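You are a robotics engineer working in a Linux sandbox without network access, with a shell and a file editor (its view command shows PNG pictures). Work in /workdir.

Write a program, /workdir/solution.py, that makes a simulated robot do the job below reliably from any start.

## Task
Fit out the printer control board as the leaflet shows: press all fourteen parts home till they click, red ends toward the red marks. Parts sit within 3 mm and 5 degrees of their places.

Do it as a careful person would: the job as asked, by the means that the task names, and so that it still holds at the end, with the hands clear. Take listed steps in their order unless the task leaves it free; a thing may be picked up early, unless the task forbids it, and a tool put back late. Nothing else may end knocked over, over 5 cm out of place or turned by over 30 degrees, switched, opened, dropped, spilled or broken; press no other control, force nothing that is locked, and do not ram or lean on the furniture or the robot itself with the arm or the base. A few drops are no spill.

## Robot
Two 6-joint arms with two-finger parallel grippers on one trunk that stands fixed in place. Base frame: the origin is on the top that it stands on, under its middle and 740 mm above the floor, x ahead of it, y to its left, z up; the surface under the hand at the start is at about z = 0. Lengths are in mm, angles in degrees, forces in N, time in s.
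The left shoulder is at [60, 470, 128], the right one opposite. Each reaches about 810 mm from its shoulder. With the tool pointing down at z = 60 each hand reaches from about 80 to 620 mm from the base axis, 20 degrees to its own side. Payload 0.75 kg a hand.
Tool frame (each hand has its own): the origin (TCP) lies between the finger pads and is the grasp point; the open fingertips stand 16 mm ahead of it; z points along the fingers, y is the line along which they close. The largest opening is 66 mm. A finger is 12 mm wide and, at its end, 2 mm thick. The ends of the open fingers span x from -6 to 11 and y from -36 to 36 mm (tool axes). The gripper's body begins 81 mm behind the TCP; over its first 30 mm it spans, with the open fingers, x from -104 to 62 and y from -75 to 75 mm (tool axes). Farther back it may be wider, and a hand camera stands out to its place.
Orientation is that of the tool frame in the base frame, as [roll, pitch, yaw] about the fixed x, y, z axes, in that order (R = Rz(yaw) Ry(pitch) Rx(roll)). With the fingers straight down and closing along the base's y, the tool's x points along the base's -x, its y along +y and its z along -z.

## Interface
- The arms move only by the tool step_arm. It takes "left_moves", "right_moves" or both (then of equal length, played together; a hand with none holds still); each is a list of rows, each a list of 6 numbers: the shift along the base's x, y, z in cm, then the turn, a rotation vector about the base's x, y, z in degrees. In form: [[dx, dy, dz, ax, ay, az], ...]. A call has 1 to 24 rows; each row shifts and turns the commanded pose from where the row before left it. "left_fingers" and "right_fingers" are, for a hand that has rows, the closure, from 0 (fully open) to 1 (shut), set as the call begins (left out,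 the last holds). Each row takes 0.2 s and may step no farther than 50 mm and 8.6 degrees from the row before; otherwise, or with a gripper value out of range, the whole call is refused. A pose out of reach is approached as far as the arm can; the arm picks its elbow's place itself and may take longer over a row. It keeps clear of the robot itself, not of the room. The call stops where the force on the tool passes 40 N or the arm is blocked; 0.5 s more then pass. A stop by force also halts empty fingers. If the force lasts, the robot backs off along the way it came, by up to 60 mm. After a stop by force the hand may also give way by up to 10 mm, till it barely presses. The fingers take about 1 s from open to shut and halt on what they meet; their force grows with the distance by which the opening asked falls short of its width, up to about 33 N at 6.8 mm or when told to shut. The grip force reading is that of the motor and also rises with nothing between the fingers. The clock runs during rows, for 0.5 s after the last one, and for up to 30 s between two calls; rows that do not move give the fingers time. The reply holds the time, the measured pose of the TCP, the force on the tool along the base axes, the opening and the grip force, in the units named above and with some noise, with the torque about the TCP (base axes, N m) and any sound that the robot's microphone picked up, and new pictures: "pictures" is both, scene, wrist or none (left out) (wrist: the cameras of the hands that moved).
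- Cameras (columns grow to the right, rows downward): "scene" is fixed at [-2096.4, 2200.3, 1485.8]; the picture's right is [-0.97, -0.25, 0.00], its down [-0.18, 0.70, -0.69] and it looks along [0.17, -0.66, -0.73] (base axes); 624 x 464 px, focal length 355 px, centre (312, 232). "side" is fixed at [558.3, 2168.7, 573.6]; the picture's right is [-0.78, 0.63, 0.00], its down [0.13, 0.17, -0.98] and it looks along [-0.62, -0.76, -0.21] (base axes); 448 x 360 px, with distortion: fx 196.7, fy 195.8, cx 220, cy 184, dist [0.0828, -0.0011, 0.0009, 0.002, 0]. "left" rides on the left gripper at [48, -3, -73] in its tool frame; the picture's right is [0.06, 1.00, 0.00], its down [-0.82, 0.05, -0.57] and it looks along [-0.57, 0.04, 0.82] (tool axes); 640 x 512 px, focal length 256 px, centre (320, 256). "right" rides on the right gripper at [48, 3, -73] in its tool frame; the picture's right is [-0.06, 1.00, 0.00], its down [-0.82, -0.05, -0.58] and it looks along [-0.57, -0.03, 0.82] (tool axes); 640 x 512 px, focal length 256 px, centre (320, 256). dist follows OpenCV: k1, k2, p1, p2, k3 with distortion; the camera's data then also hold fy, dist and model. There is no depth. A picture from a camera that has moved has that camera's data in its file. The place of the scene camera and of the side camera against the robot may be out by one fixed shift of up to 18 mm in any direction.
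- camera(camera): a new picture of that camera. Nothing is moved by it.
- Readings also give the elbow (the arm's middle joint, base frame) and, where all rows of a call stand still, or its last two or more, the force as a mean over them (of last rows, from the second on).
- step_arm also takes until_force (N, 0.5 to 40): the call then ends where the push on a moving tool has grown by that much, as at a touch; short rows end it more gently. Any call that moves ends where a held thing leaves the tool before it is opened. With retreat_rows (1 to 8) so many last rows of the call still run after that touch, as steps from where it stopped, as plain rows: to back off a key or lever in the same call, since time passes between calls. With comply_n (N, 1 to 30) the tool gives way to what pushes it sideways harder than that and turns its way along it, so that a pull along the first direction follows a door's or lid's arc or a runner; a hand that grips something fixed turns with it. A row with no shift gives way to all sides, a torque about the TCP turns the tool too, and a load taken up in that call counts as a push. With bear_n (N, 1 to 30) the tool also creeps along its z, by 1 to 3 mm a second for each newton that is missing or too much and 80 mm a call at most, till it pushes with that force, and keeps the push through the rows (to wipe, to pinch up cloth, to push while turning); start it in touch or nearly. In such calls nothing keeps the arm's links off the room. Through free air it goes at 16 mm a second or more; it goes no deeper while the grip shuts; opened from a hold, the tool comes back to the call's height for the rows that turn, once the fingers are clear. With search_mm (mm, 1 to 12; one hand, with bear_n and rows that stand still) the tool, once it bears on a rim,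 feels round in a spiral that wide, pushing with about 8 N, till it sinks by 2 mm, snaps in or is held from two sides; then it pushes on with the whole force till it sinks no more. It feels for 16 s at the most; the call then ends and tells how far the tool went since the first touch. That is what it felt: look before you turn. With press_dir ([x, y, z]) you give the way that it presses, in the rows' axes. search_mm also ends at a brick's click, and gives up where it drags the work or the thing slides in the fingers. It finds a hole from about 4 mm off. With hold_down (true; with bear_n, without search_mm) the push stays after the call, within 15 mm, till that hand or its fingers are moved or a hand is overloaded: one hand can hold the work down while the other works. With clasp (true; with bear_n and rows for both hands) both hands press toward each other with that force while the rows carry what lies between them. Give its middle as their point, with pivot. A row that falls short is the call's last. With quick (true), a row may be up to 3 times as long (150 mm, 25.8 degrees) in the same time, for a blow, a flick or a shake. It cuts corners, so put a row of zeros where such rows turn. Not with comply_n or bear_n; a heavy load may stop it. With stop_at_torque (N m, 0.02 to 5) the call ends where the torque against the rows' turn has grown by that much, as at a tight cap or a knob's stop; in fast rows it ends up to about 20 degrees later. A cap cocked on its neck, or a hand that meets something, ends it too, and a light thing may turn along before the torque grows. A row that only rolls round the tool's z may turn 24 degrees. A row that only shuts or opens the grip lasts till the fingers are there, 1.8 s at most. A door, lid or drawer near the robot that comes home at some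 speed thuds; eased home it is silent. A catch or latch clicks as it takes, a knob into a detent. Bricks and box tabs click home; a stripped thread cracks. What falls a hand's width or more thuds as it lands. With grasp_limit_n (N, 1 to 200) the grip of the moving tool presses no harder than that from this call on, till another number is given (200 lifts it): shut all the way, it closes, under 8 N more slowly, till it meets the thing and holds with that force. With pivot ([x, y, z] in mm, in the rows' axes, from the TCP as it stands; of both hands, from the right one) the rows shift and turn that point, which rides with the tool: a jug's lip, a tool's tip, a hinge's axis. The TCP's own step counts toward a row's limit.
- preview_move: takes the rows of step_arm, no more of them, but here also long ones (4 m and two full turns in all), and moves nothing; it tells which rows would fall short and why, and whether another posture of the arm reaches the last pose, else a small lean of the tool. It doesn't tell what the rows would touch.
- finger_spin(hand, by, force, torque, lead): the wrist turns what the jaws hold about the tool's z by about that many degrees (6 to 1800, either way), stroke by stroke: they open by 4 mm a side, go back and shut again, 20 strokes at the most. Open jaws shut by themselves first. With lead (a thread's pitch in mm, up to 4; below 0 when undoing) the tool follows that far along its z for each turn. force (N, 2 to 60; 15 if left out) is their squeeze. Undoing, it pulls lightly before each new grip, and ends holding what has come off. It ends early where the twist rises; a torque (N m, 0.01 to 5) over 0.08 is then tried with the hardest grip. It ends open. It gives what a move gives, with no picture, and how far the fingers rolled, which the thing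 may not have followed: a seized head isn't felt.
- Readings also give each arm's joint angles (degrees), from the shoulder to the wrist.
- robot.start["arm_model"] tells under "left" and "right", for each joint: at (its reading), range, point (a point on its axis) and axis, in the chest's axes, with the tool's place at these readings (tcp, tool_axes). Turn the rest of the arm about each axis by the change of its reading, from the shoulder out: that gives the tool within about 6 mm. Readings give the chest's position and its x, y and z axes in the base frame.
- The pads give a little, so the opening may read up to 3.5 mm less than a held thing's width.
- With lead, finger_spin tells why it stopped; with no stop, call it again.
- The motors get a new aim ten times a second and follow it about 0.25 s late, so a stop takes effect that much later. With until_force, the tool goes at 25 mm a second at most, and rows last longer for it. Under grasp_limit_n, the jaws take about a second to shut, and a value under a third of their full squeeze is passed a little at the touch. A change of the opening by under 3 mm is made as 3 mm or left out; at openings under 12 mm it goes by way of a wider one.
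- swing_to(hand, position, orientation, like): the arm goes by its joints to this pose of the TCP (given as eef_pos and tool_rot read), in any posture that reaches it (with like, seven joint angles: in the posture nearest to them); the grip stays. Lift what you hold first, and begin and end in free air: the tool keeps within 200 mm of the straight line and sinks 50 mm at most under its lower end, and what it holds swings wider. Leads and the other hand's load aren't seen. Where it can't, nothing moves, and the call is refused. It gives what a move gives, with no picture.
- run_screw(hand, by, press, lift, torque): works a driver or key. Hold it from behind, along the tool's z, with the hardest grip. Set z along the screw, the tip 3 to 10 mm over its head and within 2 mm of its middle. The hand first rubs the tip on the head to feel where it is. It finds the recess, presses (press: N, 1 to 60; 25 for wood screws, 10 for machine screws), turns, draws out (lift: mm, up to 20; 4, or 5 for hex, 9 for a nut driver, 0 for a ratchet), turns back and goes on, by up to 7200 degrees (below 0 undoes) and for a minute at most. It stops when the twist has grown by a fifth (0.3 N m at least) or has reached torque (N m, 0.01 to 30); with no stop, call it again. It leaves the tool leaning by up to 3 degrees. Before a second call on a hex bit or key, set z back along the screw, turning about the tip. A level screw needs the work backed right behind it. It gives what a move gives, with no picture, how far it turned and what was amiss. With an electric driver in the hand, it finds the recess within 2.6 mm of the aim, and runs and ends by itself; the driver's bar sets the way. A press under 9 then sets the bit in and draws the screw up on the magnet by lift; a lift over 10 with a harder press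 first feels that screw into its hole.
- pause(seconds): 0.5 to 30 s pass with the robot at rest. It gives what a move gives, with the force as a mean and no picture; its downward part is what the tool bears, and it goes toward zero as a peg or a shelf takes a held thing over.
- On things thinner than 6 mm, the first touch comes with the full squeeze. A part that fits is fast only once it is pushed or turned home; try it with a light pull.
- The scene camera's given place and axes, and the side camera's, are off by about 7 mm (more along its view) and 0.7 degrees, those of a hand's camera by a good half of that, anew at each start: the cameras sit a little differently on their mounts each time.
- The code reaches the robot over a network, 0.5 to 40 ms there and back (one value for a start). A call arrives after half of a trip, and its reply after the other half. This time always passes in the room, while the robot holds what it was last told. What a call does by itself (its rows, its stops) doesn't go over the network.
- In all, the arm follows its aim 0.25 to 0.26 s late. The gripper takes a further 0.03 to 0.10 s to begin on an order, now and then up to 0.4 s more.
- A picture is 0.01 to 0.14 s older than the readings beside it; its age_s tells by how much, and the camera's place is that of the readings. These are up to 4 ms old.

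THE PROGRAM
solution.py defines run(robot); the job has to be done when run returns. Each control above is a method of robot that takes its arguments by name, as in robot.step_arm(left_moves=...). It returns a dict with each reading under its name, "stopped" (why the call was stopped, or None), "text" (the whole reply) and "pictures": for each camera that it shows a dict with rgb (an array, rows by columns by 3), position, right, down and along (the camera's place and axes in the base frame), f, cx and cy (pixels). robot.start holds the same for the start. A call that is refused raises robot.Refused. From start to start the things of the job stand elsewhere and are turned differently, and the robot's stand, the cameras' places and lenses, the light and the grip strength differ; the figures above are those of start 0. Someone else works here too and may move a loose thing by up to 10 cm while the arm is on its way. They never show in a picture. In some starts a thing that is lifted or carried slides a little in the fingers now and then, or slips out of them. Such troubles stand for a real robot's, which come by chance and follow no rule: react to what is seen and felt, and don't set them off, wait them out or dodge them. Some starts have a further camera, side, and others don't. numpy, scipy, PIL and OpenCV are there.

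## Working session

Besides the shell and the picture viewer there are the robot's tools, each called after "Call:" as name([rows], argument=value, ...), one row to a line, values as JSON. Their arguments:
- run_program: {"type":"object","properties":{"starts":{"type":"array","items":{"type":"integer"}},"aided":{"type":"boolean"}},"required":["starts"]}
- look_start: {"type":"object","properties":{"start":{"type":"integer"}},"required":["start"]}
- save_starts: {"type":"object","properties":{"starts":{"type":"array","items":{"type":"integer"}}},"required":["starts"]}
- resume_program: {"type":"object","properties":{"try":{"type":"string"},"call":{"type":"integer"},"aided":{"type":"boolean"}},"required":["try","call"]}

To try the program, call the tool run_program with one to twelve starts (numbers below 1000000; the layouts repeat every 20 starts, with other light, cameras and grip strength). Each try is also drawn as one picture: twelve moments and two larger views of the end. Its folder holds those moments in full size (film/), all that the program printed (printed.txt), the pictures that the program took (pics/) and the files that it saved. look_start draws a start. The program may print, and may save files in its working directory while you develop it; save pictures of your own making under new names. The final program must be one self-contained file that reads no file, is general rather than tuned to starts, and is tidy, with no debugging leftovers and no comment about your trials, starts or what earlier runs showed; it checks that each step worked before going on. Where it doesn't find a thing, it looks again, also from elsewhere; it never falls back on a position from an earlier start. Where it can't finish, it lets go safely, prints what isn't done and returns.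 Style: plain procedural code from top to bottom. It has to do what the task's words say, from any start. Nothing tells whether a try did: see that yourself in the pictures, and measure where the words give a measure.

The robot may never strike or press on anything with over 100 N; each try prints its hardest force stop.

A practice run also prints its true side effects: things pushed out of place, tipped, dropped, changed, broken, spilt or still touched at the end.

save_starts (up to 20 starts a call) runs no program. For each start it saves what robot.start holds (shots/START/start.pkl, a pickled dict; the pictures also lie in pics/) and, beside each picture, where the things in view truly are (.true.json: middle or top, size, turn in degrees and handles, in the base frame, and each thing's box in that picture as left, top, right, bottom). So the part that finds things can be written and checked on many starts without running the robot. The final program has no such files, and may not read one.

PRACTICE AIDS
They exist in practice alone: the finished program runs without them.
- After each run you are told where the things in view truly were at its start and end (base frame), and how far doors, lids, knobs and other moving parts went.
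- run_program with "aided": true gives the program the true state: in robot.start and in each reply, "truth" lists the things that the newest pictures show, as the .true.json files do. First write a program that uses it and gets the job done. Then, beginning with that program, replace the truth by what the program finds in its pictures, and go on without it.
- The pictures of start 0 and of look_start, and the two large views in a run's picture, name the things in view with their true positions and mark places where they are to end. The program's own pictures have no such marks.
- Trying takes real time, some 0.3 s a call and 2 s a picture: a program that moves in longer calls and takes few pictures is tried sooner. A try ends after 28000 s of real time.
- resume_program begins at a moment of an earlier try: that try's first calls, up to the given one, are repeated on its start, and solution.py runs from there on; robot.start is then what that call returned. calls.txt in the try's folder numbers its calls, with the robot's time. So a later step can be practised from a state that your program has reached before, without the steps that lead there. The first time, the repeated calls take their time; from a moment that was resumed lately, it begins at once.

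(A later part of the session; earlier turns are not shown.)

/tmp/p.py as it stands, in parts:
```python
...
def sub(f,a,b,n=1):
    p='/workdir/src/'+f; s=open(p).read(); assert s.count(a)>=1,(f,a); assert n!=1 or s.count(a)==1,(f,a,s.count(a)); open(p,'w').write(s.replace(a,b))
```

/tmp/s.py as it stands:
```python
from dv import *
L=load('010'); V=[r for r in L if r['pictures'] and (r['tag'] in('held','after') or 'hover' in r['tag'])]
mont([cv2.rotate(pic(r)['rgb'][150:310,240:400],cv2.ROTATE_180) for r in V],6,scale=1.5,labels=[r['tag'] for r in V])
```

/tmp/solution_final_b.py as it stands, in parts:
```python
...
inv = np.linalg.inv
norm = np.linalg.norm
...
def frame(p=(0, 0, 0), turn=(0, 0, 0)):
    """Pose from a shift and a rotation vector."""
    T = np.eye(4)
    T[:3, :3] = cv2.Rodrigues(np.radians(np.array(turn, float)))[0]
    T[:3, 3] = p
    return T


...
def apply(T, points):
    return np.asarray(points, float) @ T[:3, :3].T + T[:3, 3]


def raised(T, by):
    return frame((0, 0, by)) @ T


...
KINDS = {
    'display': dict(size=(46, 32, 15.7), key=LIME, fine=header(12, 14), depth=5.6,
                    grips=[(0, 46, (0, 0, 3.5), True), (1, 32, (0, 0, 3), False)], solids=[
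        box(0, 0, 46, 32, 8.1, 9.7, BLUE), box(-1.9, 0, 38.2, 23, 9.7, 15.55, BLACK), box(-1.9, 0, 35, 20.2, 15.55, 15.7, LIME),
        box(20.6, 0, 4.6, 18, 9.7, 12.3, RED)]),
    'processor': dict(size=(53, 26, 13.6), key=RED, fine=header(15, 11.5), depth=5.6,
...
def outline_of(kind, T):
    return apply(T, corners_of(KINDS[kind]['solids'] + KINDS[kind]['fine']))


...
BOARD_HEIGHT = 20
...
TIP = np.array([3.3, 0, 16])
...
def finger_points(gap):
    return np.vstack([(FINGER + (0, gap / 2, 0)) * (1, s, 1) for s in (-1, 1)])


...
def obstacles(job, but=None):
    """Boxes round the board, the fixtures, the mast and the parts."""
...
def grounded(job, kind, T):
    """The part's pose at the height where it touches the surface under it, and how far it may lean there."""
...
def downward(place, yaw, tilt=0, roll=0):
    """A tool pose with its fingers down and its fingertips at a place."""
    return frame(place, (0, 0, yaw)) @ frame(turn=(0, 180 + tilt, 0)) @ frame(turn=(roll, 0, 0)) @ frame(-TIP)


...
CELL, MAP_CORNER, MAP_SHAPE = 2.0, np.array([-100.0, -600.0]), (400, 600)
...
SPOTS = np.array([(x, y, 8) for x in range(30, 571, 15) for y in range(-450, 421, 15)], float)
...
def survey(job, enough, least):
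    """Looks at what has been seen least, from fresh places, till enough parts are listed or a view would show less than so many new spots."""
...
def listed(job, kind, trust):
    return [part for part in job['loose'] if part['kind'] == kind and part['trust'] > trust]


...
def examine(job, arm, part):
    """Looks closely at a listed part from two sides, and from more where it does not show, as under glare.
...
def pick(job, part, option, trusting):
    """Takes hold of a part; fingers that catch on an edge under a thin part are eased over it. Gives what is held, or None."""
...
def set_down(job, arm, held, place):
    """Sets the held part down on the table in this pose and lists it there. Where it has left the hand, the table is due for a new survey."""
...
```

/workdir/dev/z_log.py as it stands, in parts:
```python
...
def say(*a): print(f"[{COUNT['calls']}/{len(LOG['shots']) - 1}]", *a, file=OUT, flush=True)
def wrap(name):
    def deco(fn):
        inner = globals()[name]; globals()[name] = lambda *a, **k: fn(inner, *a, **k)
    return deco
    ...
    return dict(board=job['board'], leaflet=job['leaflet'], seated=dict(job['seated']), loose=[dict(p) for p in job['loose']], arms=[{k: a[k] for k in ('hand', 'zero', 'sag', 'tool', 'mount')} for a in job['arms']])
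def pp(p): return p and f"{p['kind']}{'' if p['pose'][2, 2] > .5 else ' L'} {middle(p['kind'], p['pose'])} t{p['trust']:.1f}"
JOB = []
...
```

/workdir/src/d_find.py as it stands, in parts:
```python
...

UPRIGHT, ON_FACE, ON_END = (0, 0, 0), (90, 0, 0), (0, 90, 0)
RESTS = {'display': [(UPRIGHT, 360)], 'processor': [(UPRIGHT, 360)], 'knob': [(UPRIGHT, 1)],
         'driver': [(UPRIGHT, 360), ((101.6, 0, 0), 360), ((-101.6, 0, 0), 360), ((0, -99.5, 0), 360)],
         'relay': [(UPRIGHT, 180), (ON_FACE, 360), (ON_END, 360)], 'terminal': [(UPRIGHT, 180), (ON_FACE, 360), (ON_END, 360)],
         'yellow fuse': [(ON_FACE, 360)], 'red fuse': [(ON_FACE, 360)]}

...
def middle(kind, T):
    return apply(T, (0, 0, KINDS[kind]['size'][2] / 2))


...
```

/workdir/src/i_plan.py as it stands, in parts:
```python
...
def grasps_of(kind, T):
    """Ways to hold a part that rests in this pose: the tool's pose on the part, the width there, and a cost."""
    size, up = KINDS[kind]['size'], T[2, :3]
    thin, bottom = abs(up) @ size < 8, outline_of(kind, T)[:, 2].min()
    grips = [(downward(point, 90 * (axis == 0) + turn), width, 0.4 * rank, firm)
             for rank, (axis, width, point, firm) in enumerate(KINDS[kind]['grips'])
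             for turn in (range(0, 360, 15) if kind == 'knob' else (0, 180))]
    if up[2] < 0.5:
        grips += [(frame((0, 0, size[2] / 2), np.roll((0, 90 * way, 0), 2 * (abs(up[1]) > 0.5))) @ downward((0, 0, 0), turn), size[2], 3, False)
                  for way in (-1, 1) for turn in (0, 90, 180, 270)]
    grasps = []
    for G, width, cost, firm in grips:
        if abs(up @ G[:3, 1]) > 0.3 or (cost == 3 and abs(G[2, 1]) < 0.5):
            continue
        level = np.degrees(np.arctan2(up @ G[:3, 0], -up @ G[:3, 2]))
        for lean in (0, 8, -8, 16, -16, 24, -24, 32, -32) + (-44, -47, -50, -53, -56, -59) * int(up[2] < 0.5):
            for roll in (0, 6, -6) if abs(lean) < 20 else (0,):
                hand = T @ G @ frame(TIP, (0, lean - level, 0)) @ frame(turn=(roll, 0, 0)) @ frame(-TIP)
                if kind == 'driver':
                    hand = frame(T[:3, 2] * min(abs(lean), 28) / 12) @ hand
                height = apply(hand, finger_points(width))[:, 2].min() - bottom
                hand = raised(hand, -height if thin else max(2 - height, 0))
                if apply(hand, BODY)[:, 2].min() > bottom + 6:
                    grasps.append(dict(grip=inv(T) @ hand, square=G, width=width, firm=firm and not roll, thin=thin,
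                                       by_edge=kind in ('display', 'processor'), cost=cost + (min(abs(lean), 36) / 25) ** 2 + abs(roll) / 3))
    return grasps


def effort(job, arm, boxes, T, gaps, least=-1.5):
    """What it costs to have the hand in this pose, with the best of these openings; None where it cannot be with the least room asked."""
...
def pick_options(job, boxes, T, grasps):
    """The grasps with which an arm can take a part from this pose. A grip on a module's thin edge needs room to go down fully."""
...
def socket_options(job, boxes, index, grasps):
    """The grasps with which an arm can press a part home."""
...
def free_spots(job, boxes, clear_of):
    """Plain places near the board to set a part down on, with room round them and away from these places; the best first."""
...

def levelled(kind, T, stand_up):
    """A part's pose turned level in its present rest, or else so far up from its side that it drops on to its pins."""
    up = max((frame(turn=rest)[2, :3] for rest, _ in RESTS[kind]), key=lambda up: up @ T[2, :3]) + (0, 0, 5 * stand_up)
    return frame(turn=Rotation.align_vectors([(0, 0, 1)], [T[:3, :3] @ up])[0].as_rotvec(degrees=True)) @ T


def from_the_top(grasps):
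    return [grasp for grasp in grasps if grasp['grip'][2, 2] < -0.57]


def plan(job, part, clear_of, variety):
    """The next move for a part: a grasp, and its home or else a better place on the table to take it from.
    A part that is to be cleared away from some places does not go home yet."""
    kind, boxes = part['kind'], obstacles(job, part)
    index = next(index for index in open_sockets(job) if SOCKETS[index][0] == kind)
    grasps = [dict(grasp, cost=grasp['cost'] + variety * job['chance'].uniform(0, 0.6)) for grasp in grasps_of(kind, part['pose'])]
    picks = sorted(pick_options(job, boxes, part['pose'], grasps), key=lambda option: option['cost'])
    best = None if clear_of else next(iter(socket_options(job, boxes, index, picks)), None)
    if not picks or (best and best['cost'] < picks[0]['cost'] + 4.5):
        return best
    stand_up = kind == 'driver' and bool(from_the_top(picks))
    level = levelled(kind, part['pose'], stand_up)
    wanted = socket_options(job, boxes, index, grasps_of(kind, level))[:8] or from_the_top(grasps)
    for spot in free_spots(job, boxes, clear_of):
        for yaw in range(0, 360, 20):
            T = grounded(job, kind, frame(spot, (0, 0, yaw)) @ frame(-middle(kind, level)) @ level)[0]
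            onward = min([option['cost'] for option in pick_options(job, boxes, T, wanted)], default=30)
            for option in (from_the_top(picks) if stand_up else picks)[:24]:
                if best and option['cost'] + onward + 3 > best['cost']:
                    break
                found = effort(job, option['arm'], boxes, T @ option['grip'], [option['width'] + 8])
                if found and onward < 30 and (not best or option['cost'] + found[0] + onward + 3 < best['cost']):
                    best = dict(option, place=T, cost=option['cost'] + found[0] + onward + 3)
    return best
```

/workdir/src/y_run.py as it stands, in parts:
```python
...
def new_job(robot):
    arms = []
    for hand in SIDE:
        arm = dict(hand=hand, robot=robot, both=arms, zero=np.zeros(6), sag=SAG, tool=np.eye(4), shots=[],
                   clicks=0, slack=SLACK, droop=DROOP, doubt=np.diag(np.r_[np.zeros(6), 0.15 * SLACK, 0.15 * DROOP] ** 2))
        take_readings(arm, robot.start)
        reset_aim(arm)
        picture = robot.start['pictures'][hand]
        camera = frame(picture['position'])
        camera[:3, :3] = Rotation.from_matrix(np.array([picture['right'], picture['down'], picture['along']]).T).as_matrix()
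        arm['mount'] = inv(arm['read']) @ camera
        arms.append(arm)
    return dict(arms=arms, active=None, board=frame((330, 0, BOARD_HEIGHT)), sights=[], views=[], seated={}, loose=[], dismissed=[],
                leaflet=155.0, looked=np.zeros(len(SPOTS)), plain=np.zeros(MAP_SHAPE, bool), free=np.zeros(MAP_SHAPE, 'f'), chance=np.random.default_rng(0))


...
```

```bash
cd /workdir && cat dev/t_moved.py; echo ----; cat dev/lib.py; echo ----; cat dev/s.py; echo ----; cat dev/t_gone.py; cat runs/033_start212/pics/308_left.json | head -c 900
```

```text
from lib import *
import os
for name in sys.argv[1:]:
    try: L=runlog(name)
    except Exception: continue
    seen={}; held=set(); lastsee={}
    for s in L['shots']:
        t=s.get('truth') or []
        t=t['things'] if isinstance(t,dict) else t
        if 'held' in s: held.add(NAMES[s['held']['kind']])
        for x in t:
            if x['name'] not in NAMES.values() or 'centre' not in x: continue
            c=np.array(x['centre']); old=seen.setdefault(x['name'],[])
            m=[o for o in old if norm(o['c']-c)<6]
            if m: m[0]['last']=s['n']; continue
            old.append(dict(c=c,first=s['n'],last=s['n'],tilt=x.get('tilt'),yaw=x.get('yaw'),held=x['name'] in held))
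    total={'stepper driver':4,'plug-in relay':2,'terminal block':3}
    for k,v in seen.items():
        v=[o for o in v if o['c'][2]<19 and not o['held']]
        if len(v)>total.get(k,1):
            new=max(v,key=lambda o:o['first']); old=min([o for o in v if o is not new],key=lambda o:o['last'])
            print(name,k,old['c'],old['tilt'],old['yaw'],old['last'],'->',new['c'],new['tilt'],new['yaw'],new['first'],'d %.0f'%norm(new['c']-old['c']))
----
import sys,glob,json,pickle,time
for f in sorted(glob.glob('/workdir/src/[a-y]_*.py')): exec(compile(open(f).read(),f,'exec'))
from v import mont,plot,load,pic,ortho
np.set_printoptions(suppress=True,precision=2,linewidth=250)
def camT(p):
    T=np.eye(4); T[:3,:3]=Rotation.from_matrix(np.array([p['right'],p['down'],p['along']]).T).as_matrix(); T[:3,3]=p['position']; return T
def overlay(shot,bodies,window=None,s=2,col=(0,255,255),gamma=.75):
    H,W=shot['rgb'].shape[:2]; u0,v0,u1,v1=window=window or (0,0,W,H)
    near,face,ow,pa,sh=render(bodies,shot['lens'],window,s,shot['up'])
    im=255*(cv2.resize(shot['rgb'][v0:v1,u0:u1],face.shape[::-1],interpolation=cv2.INTER_CUBIC).clip(0,255)/255)**gamma
    e=np.zeros(face.shape,bool); c=(PAINTS[pa]*sh*(1+ow[:,None]*.2))[face]
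    e[:,1:]|=abs(c[:,1:]-c[:,:-1]).sum(2)>20; e[1:]|=abs(c[1:]-c[:-1]).sum(2)>20
    im[e]=.4*im[e]+.6*np.array(col); return im.astype('u1')
def fit_to(im,n): return cv2.resize(im,None,fx=n/max(im.shape),fy=n/max(im.shape),interpolation=cv2.INTER_AREA)
def logged(L,n,final=True):
    s=L['shots'][n]; st=L['final'] if final else s['state']
    arm=dict([a for a in st['arms'] if a['hand']==s['hand']][0]); arm['q']=s['q']; arm['gap']=s['gap']
    return arm,place_shot(arm,dict(rgb=cv2.imdecode(s['png'],1).astype('f'),lens=s['lens'],q=s['q'],gap=s['gap'],n=n))
def runlog(name): return pickle.load(open(glob.glob(f'/workdir/runs/{name}*/log.pkl')[0],'rb'))
def offline_job(L):
    """A job rebuilt from a log, with a stub robot."""
    st=L['final']; arms=[dict(a,shots=[],views=[],q=np.array([0,20,70,0,90,0.])) for a in st['arms']]
    for a in arms: a['both']=arms
    return dict(arms=arms,active=None,board=st['board'],sights=[],seated={},loose=[],leaflet=155.,looked=np.zeros(len(SPOTS)),plain=np.zeros(MAP_SHAPE,bool),free=np.zeros(MAP_SHAPE,'f'),chance=np.random.default_rng(0))
def show_held(L,n,size=260):
    arm,s=logged(L,n,False); h=L['shots'][n]['held']; b=(KINDS[h['kind']]['solids'],inv(arm['mount'])@h['pose'])
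    return fit_to(overlay(s,[b],window_of(s,*b,22),4),size)
def show_part(L,n,part,size=260,margin=25):
    arm,s=logged(L,n,False); b=(KINDS[part['kind']]['solids'],inv(s['pose'])@part['pose'])
    return fit_to(overlay(s,[b],window_of(s,*b,margin),4),size)
NAMES={'display':'display module','processor':'processor module','driver':'stepper driver','relay':'plug-in relay','yellow fuse':'yellow fuse','red fuse':'red fuse','knob':'menu knob','terminal':'terminal block'}
def true_near(L,n,kind,p):
    t=L['shots'][n].get('truth') or []
    t=t['things'] if isinstance(t,dict) else t
    c=[x for x in t if x['name']==NAMES[kind]]
    return min(c,key=lambda x:norm(np.array(x['centre'])-p)) if c else None
def tell(L,n):
    s=L['shots'][n]; arm,sh=logged(L,n,False); h=s['held']; T=true_pose(arm)@h['pose']; p=middle(h['kind'],T); t=true_near(L,n,h['kind'],p)
    return f"{n} {h['kind']} mine {p.round(1)} tilt {np.degrees(np.arccos(T[2,2])):.0f}"+(f" true-mine {(np.array(t['centre'])-p).round(1)} tilt {t['tilt']} yaw {t['yaw']}" if t else '')
def show(L,ns,cols=6,size=290,margin=30):
    ims=[]
    for n in ns:
        arm,s=logged(L,n,False); r=L['shots'][n]
        if 'held' in r: b=(KINDS[r['held']['kind']]['solids'],inv(arm['mount'])@r['held']['pose']); print(tell(L,n))
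        elif 'socket' in r: k,home,h=r['socket']; b=(KINDS[k]['solids'],inv(s['pose'])@raised(r['board']@home,h or 0)); print(n,'socket',k,h,true_near(L,n,k,middle(k,r['board']@home)))
        elif r.get('found'): b=(KINDS[r['found']['kind']]['solids'],inv(s['pose'])@r['found']['pose'])
        else: ims.append(fit_to((255*(s['rgb']/255)**.75).astype('u1'),size)); continue
        ims.append(fit_to(overlay(s,[b],window_of(s,*b,margin),4),size))
    mont(ims,cols,labels=ns)
----
from lib import *
L=runlog(sys.argv[1]); print('board',twist(L['final']['board'])); show(L,[int(x) for x in sys.argv[2:]])
----
from lib import *
import re
name=sys.argv[1]; L=runlog(name); ims=[]; labels=[]
rows=[l for l in open(f'/workdir/runs/{name}/trace.txt') if 'examine' in l and '-> None' in l]
for l in [rows[int(k)] for k in sys.argv[2:]]:
    last=int(l.split('/')[1].split(']')[0]); p=np.array(re.findall(r'\[([^\]]*)\]',l)[1].split(),float)
    for n in range(last-5,last+1):
        arm,shot=logged(L,n,False); c=apply(inv(shot['pose']),p); u,v=project(shot['lens'],c); r=int(30*shot['lens'][0]/c[2])
        ims.append(cv2.resize(cv2.getRectSubPix(shot['rgb'],(2*r,2*r),(float(u),float(v))).clip(0,255).astype('u1'),(120,120),interpolation=cv2.INTER_CUBIC)); labels.append(n)
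mont(ims,12,labels=labels)
{"position": [322.8, 133.4, 157.0], "right": [-0.7179, 0.6958, -0.0243], "down": [0.4795, 0.5194, 0.7074], "along": [0.5048, 0.4961, -0.7064], "f": 256.2, "cx": 320.0, "cy": 256.0, "age_s": 0.09}
```

```bash
cd /workdir && ./py dev/t_moved.py $(ls -d runs/0{1[6-9],2*,3[0-2]}_* | xargs -n1 basename) 2>&1 | cut -c1-190 | head -60
```

```text
016_start25 display module [ 352. -308.    8.] 0 86.0 27 -> [ 351. -402.    8.] 0 89.0 28 d 94
017_start35 stepper driver [218. 133.  14.] 0 33.0 29 -> [147. 199.  12.] 0 3.0 38 d 97
018_start44 terminal block [166.  -9.  12.] 0 -13.0 32 -> [121. -92.   7.] 90 27.0 33 d 95
018_start47 menu knob [ 147. -132.    8.] 0 -81.0 97 -> [ 200. -190.    8.] 0 -18.0 101 d 79
018_start54 stepper driver [ 431. -134.   14.] 0 9.0 36 -> [ 503. -145.   12.] 0 25.0 37 d 73
018_start55 stepper driver [322. 165.  14.] 0 67.0 41 -> [233. 192.  14.] 0 73.0 42 d 93
020_start62 terminal block [442. 162.  14.] 0 -125.0 53 -> [468. 107.   9.] 90 -110.0 61 d 61
021_start68 red fuse [  91. -202.    3.] 90 -17.0 79 -> [  52. -159.    3.] 90 -19.0 81 d 58
021_start70 stepper driver [417. 293.  14.] 0 90.0 27 -> [450. 376.   9.] 102 -66.0 36 d 89
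021_start73 red fuse [ 231. -251.    5.] 90 -35.0 76 -> [ 210. -189.    5.] 90 -39.0 77 d 65
025_start79 stepper driver [269.  -2.  14.] 0 61.0 40 -> [273.  94.  14.] 0 39.0 41 d 96
025_start81 stepper driver [130.  17.  12.] 0 -6.0 37 -> [82. 87. 12.] 0 -5.0 39 d 85
029_start128 red fuse [  91. -202.    3.] 90 -17.0 61 -> [  55. -152.    3.] 90 -18.0 62 d 62
029_start146 stepper driver [212. 137.  14.] 0 -112.0 35 -> [127. 122.  13.] 7 -105.0 37 d 86
029_start95 terminal block [231.  30.  14.] 0 58.0 92 -> [243.  22.   9.] 90 55.0 94 d 15
030_start161 display module [243.  58.  10.] 0 13.0 33 -> [196. 144.  10.] 0 16.0 35 d 98
031_start163 display module [232.  43.  10.] 0 -148.0 26 -> [202. -21.  10.] 0 -169.0 27 d 71
```

```bash
cd /workdir && cp -r src /tmp/src_b && python3 - <<'E'
import sys; sys.path.insert(0,'/tmp')
from p import sub
sub('y_run.py', """    return dict(arms=arms, active=None, board=frame((330, 0, BOARD_HEIGHT)), sights=[], views=[], seated={}, loose=[], dismissed=[],
                leaflet=155.0, looked=np.zeros(len(SPOTS)), plain=np.zeros(MAP_SHAPE, bool), free=np.zeros(MAP_SHAPE, 'f'), chance=np.random.default_rng(0))
""", """    return dict(arms=arms, active=None, board=frame((330, 0, BOARD_HEIGHT)), leaflet=155.0, sights=[], views=[],
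                seated={}, loose=[], dismissed=[], chance=np.random.default_rng(0),
                looked=np.zeros(len(SPOTS)), plain=np.zeros(MAP_SHAPE, bool), free=np.zeros(MAP_SHAPE, 'f'))
""")
sub('d_find.py', """UPRIGHT, ON_FACE, ON_END = (0, 0, 0), (90, 0, 0), (0, 90, 0)
""", """UPRIGHT, ON_FACE, ON_END, ON_HEAD = (0, 0, 0), (90, 0, 0), (0, 90, 0), (180, 0, 0)
""")
sub('d_find.py', """((0, -99.5, 0), 360)],
         'relay': [(UPRIGHT, 180), (ON_FACE, 360), (ON_END, 360)], 'terminal': [(UPRIGHT, 180), (ON_FACE, 360), (ON_END, 360)],
""", """((0, -99.5, 0), 360), (ON_HEAD, 360)],
         'relay': [(UPRIGHT, 180), (ON_FACE, 360), (ON_END, 360), (ON_HEAD, 180)],
         'terminal': [(UPRIGHT, 180), (ON_FACE, 360), (ON_END, 360), (ON_HEAD, 180)],
""")
sub('i_plan.py', """    if up[2] < 0.5:
        grips += [(frame((0, 0, size[2] / 2), np.roll((0, 90 * way, 0), 2 * (abs(up[1]) > 0.5))) @ downward((0, 0, 0), turn), size[2], 3, False)
                  for way in (-1, 1) for turn in (0, 90, 180, 270)]
    grasps = []
""", """    leans = [0, 8, -8, 16, -16, 24, -24, 32, -32]
    if up[2] < 0.5:
        leans += [-44, -47, -50, -53, -56, -59]
        grips += [(frame((0, 0, size[2] / 2), np.roll((0, 90 * way, 0), 2 * (abs(up[1]) > 0.5))) @ downward((0, 0, 0), turn), size[2], 3, False)
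                  for way in (-1, 1) for turn in (0, 90, 180, 270)]
    if up[2] < -0.5:
        leans += [36]
        grips = [(downward((0, 0, 0.6 * size[2]), turn), size[turn % 180 == 0], 0, False) for turn in (0, 90, 180, 270)]
    grasps = []
""")
sub('i_plan.py', """        for lean in (0, 8, -8, 16, -16, 24, -24, 32, -32) + (-44, -47, -50, -53, -56, -59) * int(up[2] < 0.5):
""", """        for lean in leans:
""")
sub('i_plan.py', '''def levelled(kind, T, stand_up):
    """A part's pose turned level in its present rest, or else so far up from its side that it drops on to its pins."""
    up = max((frame(turn=rest)[2, :3] for rest, _ in RESTS[kind]), key=lambda up: up @ T[2, :3]) + (0, 0, 5 * stand_up)
''', '''def levelled(kind, T, side):
    """A part's pose turned level in its present rest, or else so far over that it drops the rest of the way with this side up."""
    up = max((frame(turn=rest)[2, :3] for rest, _ in RESTS[kind]), key=lambda up: up @ T[2, :3]) + 5 * side
''')
sub('i_plan.py', '''def from_the_top(grasps):
    return [grasp for grasp in grasps if grasp['grip'][2, 2] < -0.57]
''', '''def sides_to_raise(T):
    """The sides of a part that are to come up next: a wide face where it stands on its head, or else its top."""
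    return np.array([(0, 1, 0), (0, -1, 0)] if T[2, 2] < -0.5 else [(0, 0, 1)])


def coming_from(side, grasps):
    return [grasp for grasp in grasps if grasp['grip'][:3, 2] @ side < -0.57]
''')
sub('i_plan.py', '''    stand_up = kind == 'driver' and bool(from_the_top(picks))
    level = levelled(kind, part['pose'], stand_up)
    wanted = socket_options(job, boxes, index, grasps_of(kind, level))[:8] or from_the_top(grasps)
''', '''    sides = sides_to_raise(part['pose']) if kind == 'driver' or part['pose'][2, 2] < -0.5 else []
    side = next((side for option in picks for side in sides if coming_from(side, [option])), np.zeros(3))
    level = levelled(kind, part['pose'], side)
    later = grasps_of(kind, level)
    wanted = socket_options(job, boxes, index, later)[:8] or coming_from(sides_to_raise(level)[0], later)
''')
sub('i_plan.py', '''(from_the_top(picks) if stand_up else picks)[:24]''', '''(coming_from(side, picks) or picks)[:24]''')
E
cat > dev/zz_flip.py <<'E'


# practice only: stands some parts on their heads before the job
FLIP = ['relay', 'terminal', 'driver']
def dev_grasps(kind, T):
    size, up = KINDS[kind]['size'], T[2, :3]; bottom = outline_of(kind, T)[:, 2].min(); out = []
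    for turn in (range(0, 360, 15) if kind == 'knob' and abs(up[2]) > .5 else (90, 270)):
        G = downward((0, 0, (0.4 if kind == 'driver' and up[2] > .5 else 0.55) * size[2]), turn)
        if abs(up @ G[:3, 1]) > 0.3: continue
        level = np.degrees(np.arctan2(up @ G[:3, 0], -up @ G[:3, 2]))
        for lean in (36, 38, -44, -50, -56):
            hand = T @ G @ frame(TIP, (0, lean - level, 0)) @ frame(-TIP)
            hand = raised(hand, max(2 - apply(hand, finger_points(size[0]))[:, 2].min() + bottom, 0))
            out.append(dict(grip=inv(T) @ hand, square=G, width=size[0], firm=False, thin=False, by_edge=False, cost=0))
    return out
def dev_turn(job, part, sides):
    kind, boxes = part['kind'], obstacles(job, part); best = None
    picks = sorted(pick_options(job, boxes, part['pose'], dev_grasps(kind, part['pose'])), key=lambda o: o['cost'])
    for side in np.array(sides):
        up = part['pose'][2, :3] + 9 * side
        level = frame(turn=Rotation.align_vectors([(0, 0, 1)], [part['pose'][:3, :3] @ up])[0].as_rotvec(degrees=True)) @ part['pose']
        for spot in free_spots(job, boxes, [])[:6]:
            for yaw in range(0, 360, 30):
                T = grounded(job, kind, frame(spot, (0, 0, yaw)) @ frame(-middle(kind, level)) @ level)[0]
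                for o in [g for g in picks if g['grip'][:3, 2] @ side < -0.4 and abs(g['grip'][:3, 1] @ side) < .15][:4]:
                    f = effort(job, o['arm'], boxes, T @ o['grip'], [o['width'] + 8])
                    if f and (not best or o['cost'] + f[0] < best['cost']): best = dict(o, place=T, cost=o['cost'] + f[0])
    if not best: return None
    held = pick(job, part, best, True)
    if not held: return None
    set_down(job, best['arm'], held, best['place'])
    return job['loose'][-1]
DONE = []
@wrap('fill_socket')
def _(inner, job, index):
    if not DONE:
        DONE.append(1)
        for kind in FLIP:
            for part in sorted(listed(job, kind, 8), key=lambda p: norm(p['pose'][:2, 3] - (230, 0))):
                if abs(part['pose'][2, 2]) < .5: continue
                part = examine(job, job['arms'][int(part['pose'][1, 3] < 0)], part)
                part = part and dev_turn(job, part, [(0, 1, 0), (0, -1, 0)])
                if not part: continue
                if kind != 'knob': part = examine(job, job['arms'][int(part['pose'][1, 3] < 0)], part)
                part = part and dev_turn(job, part, [(0, 0, -1)])
                print('flipped', kind, part and middle(kind, part['pose'])); say('FLIPPED', kind)
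                if part: break
        job['loose'] = []; job['looked'][:] = 0; say('SURVEY'); survey(job, lambda: False, 60)
        for p in job['loose']: say('   listed', pp(p), round(p['pose'][2, 2], 1))
        SUM[:] = []
    return inner(job, index)
E
sed -i "s/{'' if p\['pose'\]\[2, 2\] > .5 else ' L'}/{'' if p['pose'][2, 2] > .5 else ' L' if p['pose'][2, 2] > -.5 else ' H'}/" dev/z_log.py; grep -n "def pp" dev/z_log.py; ./mk dev/z_log.py dev/zz_flip.py
```

```text
13:def pp(p): return p and f"{p['kind']}{'' if p['pose'][2, 2] > .5 else ' L' if p['pose'][2, 2] > -.5 else ' H'} {middle(p['kind'], p['pose'])} t{p['trust']:.1f}"
1899 solution.py
```

Call:
run_program(starts=[12,35], aided=true)

```text
start 12: the program ran to its end; ended at 2359 s after 681 calls; force stops 0; side effects: none; picture: runs/034_start12/film.png
truly, at the start (base frame, mm): stepper driver middle [354.0, -75.0, 14.0], turned 90.0 degrees; stepper driver middle [301.0, 192.0, 14.0], turned 7.0 degrees; stepper driver middle [259.0, 297.0, 14.0], turned 61.0 degrees; stepper driver middle [461.0, 179.0, 14.0], turned 117.0 degrees; red fuse middle [306.0, -237.0, 3.0], turned 96.0 degrees; plug-in relay middle [256.0, -68.0, 17.0], turned -156.0 degrees; plug-in relay middle [378.0, 185.0, 17.0], turned -96.0 degrees; leaflet middle [605.0, 10.0, 133.0], turned -91.0 degrees; scrap tray middle [350.0, 383.0, 13.0], turned -90.0 degrees
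truly, at the end (base frame, mm): stepper driver middle [379.0, 122.0, 34.0], turned -90.0 degrees; stepper driver middle [379.0, 8.0, 34.0], turned -90.0 degrees; stepper driver middle [379.0, 46.0, 34.0], turned -90.0 degrees; stepper driver middle [379.0, 85.0, 34.0], turned -90.0 degrees; red fuse middle [341.0, 127.0, 31.0], turned -91.0 degrees; plug-in relay middle [303.0, 90.0, 37.0], turned 90.0 degrees; yellow fuse middle [307.0, 128.0, 31.0], turned -90.0 degrees; plug-in relay middle [335.0, 89.0, 37.0], turned -90.0 degrees; terminal block middle [309.0, -36.0, 33.0], turned -91.0 degrees; terminal block middle [385.0, -37.0, 33.0], turned -89.0 degrees; terminal block middle [347.0, -37.0, 33.0], turned 90.0 degrees; processor module middle [343.0, 21.0, 29.0], turned -89.0 degrees; display module middle [303.0, 39.0, 29.0], turned -90.0 degrees; menu knob middle [303.0, -4.0, 37.0], turned -57.0 degrees; leaflet middle [605.0, 10.0, 133.0], turned -91.0 degrees; scrap tray middle [350.0, 383.0, 13.0], turned -90.0 degrees
flipped relay [225.   75.   16.9]
flipped terminal None
flipped terminal None
flipped terminal None
flipped driver None
flipped driver None
flipped driver [225.  -60.   13.1]
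All fourteen parts clicked home and show in their sockets.
|1 slid4 |3 stage |4 gone stage stage stage |5 stage |6 stage nopick stage |7 stage straight |9 stage straight |10 nopick gone
cpu 387 pics 236 seated 14

start 35: the program ran to its end; ended at 2143 s after 633 calls; force stops 0; side effects: none; picture: runs/034_start35/film.png
truly, at the start (base frame, mm): stepper driver middle [378.0, 158.0, 14.0], turned -79.0 degrees; stepper driver middle [322.0, 165.0, 14.0], turned 67.0 degrees; stepper driver middle [257.0, 135.0, 14.0], turned -179.0 degrees; plug-in relay middle [442.0, 252.0, 17.0], turned -57.0 degrees; processor module middle [442.0, -60.0, 9.0], turned -173.0 degrees; worn gear middle [405.0, 438.0, 9.0], turned -90.0 degrees; scrap tray middle [350.0, 283.0, 13.0], turned -90.0 degrees; leaflet middle [619.0, -52.0, 133.0], turned -90.0 degrees; leaflet middle [619.0, 468.0, 133.0], turned -90.0 degrees; cooling fan middle [380.0, 588.0, 7.0], turned -90.0 degrees
truly, at the end (base frame, mm): stepper driver middle [379.0, -92.0, 34.0], turned -90.0 degrees; stepper driver middle [379.0, 22.0, 34.0], turned -91.0 degrees; stepper driver middle [379.0, -53.0, 34.0], turned -90.0 degrees; stepper driver middle [379.0, -16.0, 34.0], turned -90.0 degrees; red fuse middle [341.0, 28.0, 31.0], turned 90.0 degrees; plug-in relay middle [335.0, -10.0, 37.0], turned -90.0 degrees; yellow fuse middle [307.0, 27.0, 31.0], turned 90.0 degrees; plug-in relay middle [302.0, -10.0, 37.0], turned -90.0 degrees; terminal block middle [309.0, -137.0, 33.0], turned -90.0 degrees; terminal block middle [347.0, -137.0, 33.0], turned -91.0 degrees; terminal block middle [385.0, -137.0, 33.0], turned 90.0 degrees; processor module middle [343.0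, -78.0, 28.0], turned -90.0 degrees; display module middle [303.0, -61.0, 30.0], turned -90.0 degrees; menu knob middle [303.0, -104.0, 37.0], turned -104.0 degrees; scrap tray middle [350.0, 283.0, 13.0], turned -90.0 degrees; leaflet middle [619.0, -52.0, 133.0], turned -90.0 degrees
flipped relay None
flipped relay None
flipped terminal None
flipped driver None
flipped driver None
flipped driver None
flipped driver None
All fourteen parts clicked home and show in their sockets.
|1 stage |2 stage |3 stage |4 stage |5 stage |7 stage straight |8 stage stage |9 straight
cpu 360 pics 209 seated 14
```

```bash
cd /workdir && sed -n '1,/==== 0/p' runs/034_start12/trace.txt | cut -c1-170; echo ...; sed -n '/==== 3/,/==== 6/p' runs/034_start12/trace.txt | cut -c1-170 | grep -v held; sed -n '/==== 9/,/==== 10/p' runs/034_start12/trace.txt | cut -c1-170
```

```text
[49/28] examine right relay [250.2 -66.7  15.1] t10.6 -> relay [252.4 -68.7  16.1] t11.9
[49/28] pick right w 22 gap 37 tilt 44 cost 1.2 [225.   -0.    9.9] tip [ 0.  -0.  16.5]
[53/30]   held fit 0.67 [] [ 0.2 -0.3 -0.1]   tip [ 0.  -0.2 14.9] gap 20.8
[55/31]   held fit 0.67 match 0.48  [-0.  0.  0.]   tip [ 0.  -0.2 14.9] gap 20.8
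[61/33] examine right relay L [225.   -0.    9.9] t20.0 -> relay L [224.6   0.4   9.5] t13.3
[61/33] pick right w 22 gap 37 tilt 44 cost 2.5 [225.   75.   16.9] tip [ 0.   0.  16.5]
[66/35]   held fit 0.62 [] [0.1 0.1 0.1]   tip [-0.1 -1.4 16.9] gap 20.8
[68/36]   held fit 0.62 match 0.55 turn 2 0.56 [0. 0. 0.]   tip [-0.1 -1.4 16.9] gap 20.8
[74/36] FLIPPED relay
[78/38] examine left terminal [194.1 121.3  12.5] t9.2 -> terminal [194.1 121.8  13.2] t11.3
[78/38] pick left w 17 gap 32 tilt 38 cost 1.1 [105.   -0.    6.6] tip [ 0.  -0.  13.5]
[85/40]   held fit 0.70 [] [ 0.3 -0.1 -0. ]   tip [-0.1  1.3 14.5] gap 15.8
[87/41]   held fit 0.70 match 0.74 turn -2 0.74 [-0.  0. -0.]   tip [-0.1  1.3 14.5] gap 15.8
[94/43] examine left terminal L [105.   -0.    6.6] t20.0 -> terminal L [104.9  -3.3   5.3] t13.0
[94/43] FLIPPED terminal
[96/45] examine left terminal [141.  142.3  12.4] t9.3 -> terminal [139.7 141.6  11.4] t11.7
[96/45] pick left w 17 gap 32 tilt 38 cost 0.4 [120.  -60.    6.6] tip [ 0.  -0.  13.5]
[102/47]   held fit 0.68 [] [-0.  -0.1 -0. ]   tip [-0.1 -0.1 12.6] gap 15.8
[104/48]   held fit 0.68 match 0.76 turn -2 0.77 [-0.  0.  0.]   tip [-0.1 -0.1 12.6] gap 15.8
[113/50] examine right terminal L [120.  -60.    6.6] t20.0 -> terminal L [122.6 -61.8   5.1] t11.2
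[113/50] FLIPPED terminal
[115/52] examine right terminal [ 209.5 -216.1   12.4] t9.9 -> terminal [ 210.2 -216.4   11.5] t10.9
[115/52] pick right w 17 gap 32 tilt 38 cost 0.4 [135.   45.    6.6] tip [-0.  -0.  13.5]
[118/54]   held fit 0.76 [] [ 0.  -0.2 -0.1]   tip [ 0.1  0.4 12.3] gap 15.8
[121/55]   held fit 0.76 match 0.74  [-0.  0.  0.]   tip [ 0.1  0.4 12.3] gap 15.8
[131/57] examine left terminal L [135.   45.    6.6] t20.0 -> terminal L [134.8  46.4   6.4] t13.7
[131/57] FLIPPED terminal
[134/59] examine left driver [295.8 191.   11.7] t11.7 -> driver [296.8 191.1  12.9] t11.0
[134/59] pick left w 20.5 gap 35.5 tilt 36 cost 1.8 [90.  90.   7.4] tip [-0.   0.   9.2]
[137/61]   held fit 0.97 [] [-0.   0.1  0.1]   tip [-0.1 -0.2  7.4] gap 19.8
[139/62]   held fit 0.97 match 0.84  [-0.  0. -0.]   tip [-0.1 -0.2  7.4] gap 19.8
[148/64] examine left driver L [90.  90.   7.4] t20.0 -> driver L [93.1 92.6  6.7] t10.0
[148/64] FLIPPED driver
[151/66] examine left driver [457.5 178.1  11.8] t12.1 -> driver [457.  178.9  13.2] t10.9
[151/66] pick left w 20.5 gap 35.5 tilt 50 cost 0.6 [225.  135.    9.4] tip [-0.   0.   9.2]
[157/68]   held fit 0.61 [] [-0.9 -0.1  0. ]   tip [-0.1  0.7  8.5] gap 19.8
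[160/69]   held fit 0.64 match 0.56 turn -2 0.58 [-0.  -0.1 -0. ]   tip [-0.1  0.6  8.5] gap 19.8
[168/71] examine left driver L [225.  135.    9.4] t20.0 -> driver L [223.6 136.6   8.2] t10.0
[168/71] FLIPPED driver
[171/73] examine left driver [254.1 296.1  11.6] t9.4 -> driver [254.5 296.   12.5] t10.9
[171/73] pick left w 20.5 gap 35.5 tilt 50 cost 2.3 [ 120.  -135.     7.4] tip [ 0.  -0.   9.2]
[176/75]   held fit 0.58 [] [-0.2 -0.1  0. ]   tip [-0.2 -0.3  8. ] gap 19.8
[178/76]   held fit 0.58 match 0.57 turn 2 0.58 [0.3 0.1 0. ]   tip [-0.2 -0.2  8.2] gap 19.8
[187/78] examine right driver L [ 120.  -135.     7.4] t20.0 -> driver L [ 125.5 -133.     6.3] t10.0
[187/78] pick right w 20.5 gap 35.5 tilt 44 cost 0.5 [225.  -60.   13.1] tip [ 0.   0.  12.6]
[193/80]   held fit 0.54 [] [-0.4 -0.   0. ]   tip [ 0.1 -1.2 12.6] gap 19.8
[195/81]   held fit 0.54 match 0.48 turn 2 0.49 [0.3 0.1 0. ]   tip [ 0.1 -1.5 12.6] gap 19.8
[199/81] FLIPPED driver
[199/81] SURVEY
[213/89]    listed red fuse L [ 303.  -237.9    3.2] t11.9 0.0
[213/89]    listed driver H [226.7 -57.   11.7] t6.8 -1.0
[213/89]    listed driver [349.7 -76.1  11.7] t8.8 1.0
[213/89]    listed processor [186.5 295.5   7.4] t8.5 1.0
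[213/89]    listed relay [375.2 184.8  15.4] t10.0 1.0
[213/89]    listed red fuse L [352.5 447.1   3. ] t6.0 -0.0
[213/89]    listed yellow fuse L [207.8 463.2   2.9] t7.4 0.0
[213/89]    listed display [ 65.5 -89.9   7.7] t10.8 1.0
[213/89]    listed terminal L [104.8  -2.4   7.3] t12.9 0.0
[213/89]    listed relay [219.4  76.5  15.2] t10.9 1.0
[213/89]    listed terminal L [134.3  47.    7.4] t12.1 0.0
[213/89]    listed terminal L [121.1 -60.5   7.3] t11.3 -0.0
[213/89]    listed knob [164.4 -93.    8.2] t10.1 1.0
[213/89]    listed yellow fuse L [155.6 -22.6   3. ] t10.8 0.0
[213/89]    listed driver L [223.8 136.4   7.5] t7.7 -0.2
[213/89]    listed processor [ 362.9 -126.     7.6] t5.8 1.0
[213/89]    listed processor [ 408.9 -125.     7.5] t5.8 1.0
[213/89]    listed processor [ 319.5 -134.2    7. ] t5.7 1.0
[213/89] ==== 0 display
...
[273/104] ==== 3 driver
[277/107] examine left driver L [223.9 136.1   7.5] t8.8 -> driver L [223.9 137.1   8.3] t9.3
[277/107] pick left w 12.7 gap 27.7 tilt 50 cost 6.3 [225.  195.   13.8] tip [-1.7  0.  18.3]
[290/112] examine left driver [225.  195.   13.8] t20.0 -> driver [223.  195.   12.8] t10.8
[290/112] pick left w 10.1 gap 25.1 tilt 0 cost 0.1 home tip [-1. -0. 14.]
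[304/115]   press True 3 [ 0.5  0.1  3.5 -0.1  0.  -0.1] [-0.1  0.3 -0.5  1.3  1.3 -0.2] 8.9 [ 6.6 -8.2  8.8]
[306/115] ==== 4 driver
[322/126] examine right driver H [ 218.7 -144.1   11.6] t7.0 -> None
[330/130] examine left driver H [226.4 -59.2  11.9] t9.2 -> driver H [225.3 -59.1  12.3] t9.2
[330/130] pick right w 20.5 gap 35.5 tilt 0 cost 5.2 [ 135.  -180.    10.7] tip [-0.  -0.  13.7]
[347/137] examine right driver H [ 135.  -180.    10.7] t20.0 -> driver H [ 135.9 -179.6   10. ] t10.0
[347/137] pick right w 20.5 gap 35.5 tilt 36 cost 8.3 [225.  165.    8.5] tip [ 0.   0.  16.1]
[364/142] examine left driver L [225.  165.    8.5] t20.0 -> driver L [223.7 165.    8.6] t10.0
[364/142] pick left w 12.7 gap 27.7 tilt 50 cost 6.7 [135.  135.   11.8] tip [-1.7  0.  18.3]
[377/147] examine left driver [135.  135.   11.8] t20.0 -> driver [132.8 137.6  10.9] t10.2
[377/147] pick left w 10.1 gap 25.1 tilt 8 cost 0.4 home tip [-1.   0.  14.7]
[388/150]   press True 3 [-0.3  0.4  5.3  0.  -0.1 -0.1] [ 0.   0.1  0.3  0.5  0.7 -0.2] 8.9 [-6.6  9.8 -5.8]
[390/150] ==== 5 driver
[393/152] examine left driver L [93.1 93.3  6.1] t10.4 -> driver L [93.1 93.   6.4] t10.0
[393/152] pick left w 12.7 gap 27.7 tilt 50 cost 6.9 [135.  150.   11.8] tip [-1.7 -0.  18.3]
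[408/157] examine left driver [135.  150.   11.8] t20.0 -> driver [133.8 152.5  10.6] t10.2
[408/157] pick left w 10.1 gap 25.1 tilt 8 cost 0.3 home tip [-1.  -0.  14.7]
[424/160]   press True 3 [ 0.5  0.1  5.2  0.1 -0.1  0.1] [-0.5  0.4 -0.2  3.8  2.1  0. ] 8.9 [ 6.  -9.5  8.7]
[426/160] ==== 6 red fuse
[541/193] ==== 9 relay
[543/195] examine left relay H [220.7  75.7  17. ] t11.5 -> relay H [220.9  75.5  17.4] t10.0
[543/195] pick left w 22 gap 37 tilt 44 cost 11.4 [225.  165.   11.9] tip [ 0.  0. 18.]
[547/197]   held fit 0.65 [] [ 0.2 -0.1  0.1]   tip [ 0.1  0.4 17.7] gap 20.8
[549/198]   held fit 0.65 match 0.44  [-0.  0. -0.]   tip [ 0.1  0.4 17.7] gap 20.8
[557/200] examine right relay L [225.  165.   11.9] t20.0 -> relay L [225.3 166.    8.5] t11.3
[557/200] pick right w 22 gap 37 tilt 50 cost 3.6 home tip [-0.  0. 16.]
[565/202]   held fit 0.77 [] [-0.2 -0.3  0. ]   tip [ 0.1 -0.5 17.3] gap 20.8
[567/203]   held fit 0.77 match 0.71  [-0. -0. -0.]   tip [ 0.1 -0.5 17.3] gap 20.8
[576/203]   press True 3 [-0.4  0.6  8.2  0.2  0.4  0.3] [-0.  -0.   0.3 -2.2  0.3 -2.9] 20.8 [ 1.2 18.1  4.9]
[577/203]   straight relay [-0.  -0.   0.3 -2.2  0.3 -2.9] [-0.4 -0.   0.4 -0.9 -0.1  0.1] [ 3.3 25.5 -2.8]
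[579/203] ==== 10 knob
```

```bash
cd /workdir && sed -n '/==== 10/,/==== 11/p' runs/034_start12/trace.txt | cut -c1-170; ./py dev/s.py 034_start12 126 130 132 137 139 140 142 195 197 198 200 208
```

```text
[579/203] ==== 10 knob
[581/205] examine right knob [164.2 -93.4   8.3] t10.8 -> knob [165.3 -94.6   7.6] t10.0
[581/205] pick right w 18 gap 33 tilt 0 cost 0.0 home tip [0. 0. 5.]
[583/206]  NOPICK [65.7, 65.7, 32.7, 32.7]
[591/212] examine right knob [165.3 -94.6   7.6] t10.0 -> None
[600/216] examine left knob [161.4  -7.2   8.6] t8.0 -> knob [160.4  -6.    7.5] t12.8
[600/216] pick right w 18 gap 33 tilt 0 cost 0.1 home tip [0. 0. 5.]
[609/218]   held fit 0.69 [] [-0.1  0.3  0. ]   tip [0.4 0.6 7.1] gap 16.5
[610/219]   held fit 0.69 match 0.65  [ 0.  0. -0.]   tip [0.4 0.6 7.1] gap 16.5
[614/219]   press True 3 [-0.1 -0.   7.5  0.  -0.1 -0. ] [ 0.1  0.7 -0.9  0.7 -0.5 -0.1] 16.5 [-1.7 -1.2 -0.1]
[616/219] ==== 11 terminal
board [340.56  47.08  19.23  -0.01  -0.16   0.06]
132 driver mine [225.8 -58.2  12.6] tilt 179 true-mine [3.2 0.2 1.4] tilt 180 yaw -117.0
139 driver mine [ 136.9 -180.    10.3] tilt 180 true-mine [2.1 1.  1.7] tilt 180 yaw -138.0
140 driver mine [226.3 164.5  29.3] tilt 101 true-mine [4.7 0.5 1.7] tilt 102 yaw 41.0
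197 relay mine [220.3  75.3  17.2] tilt 180 true-mine [ 4.7  0.7 -0.2] tilt 180 yaw -103.0
198 relay mine [227.  164.4  30.8] tilt 101 true-mine [ 3.   0.6 -0.8] tilt 102 yaw -43.0
```

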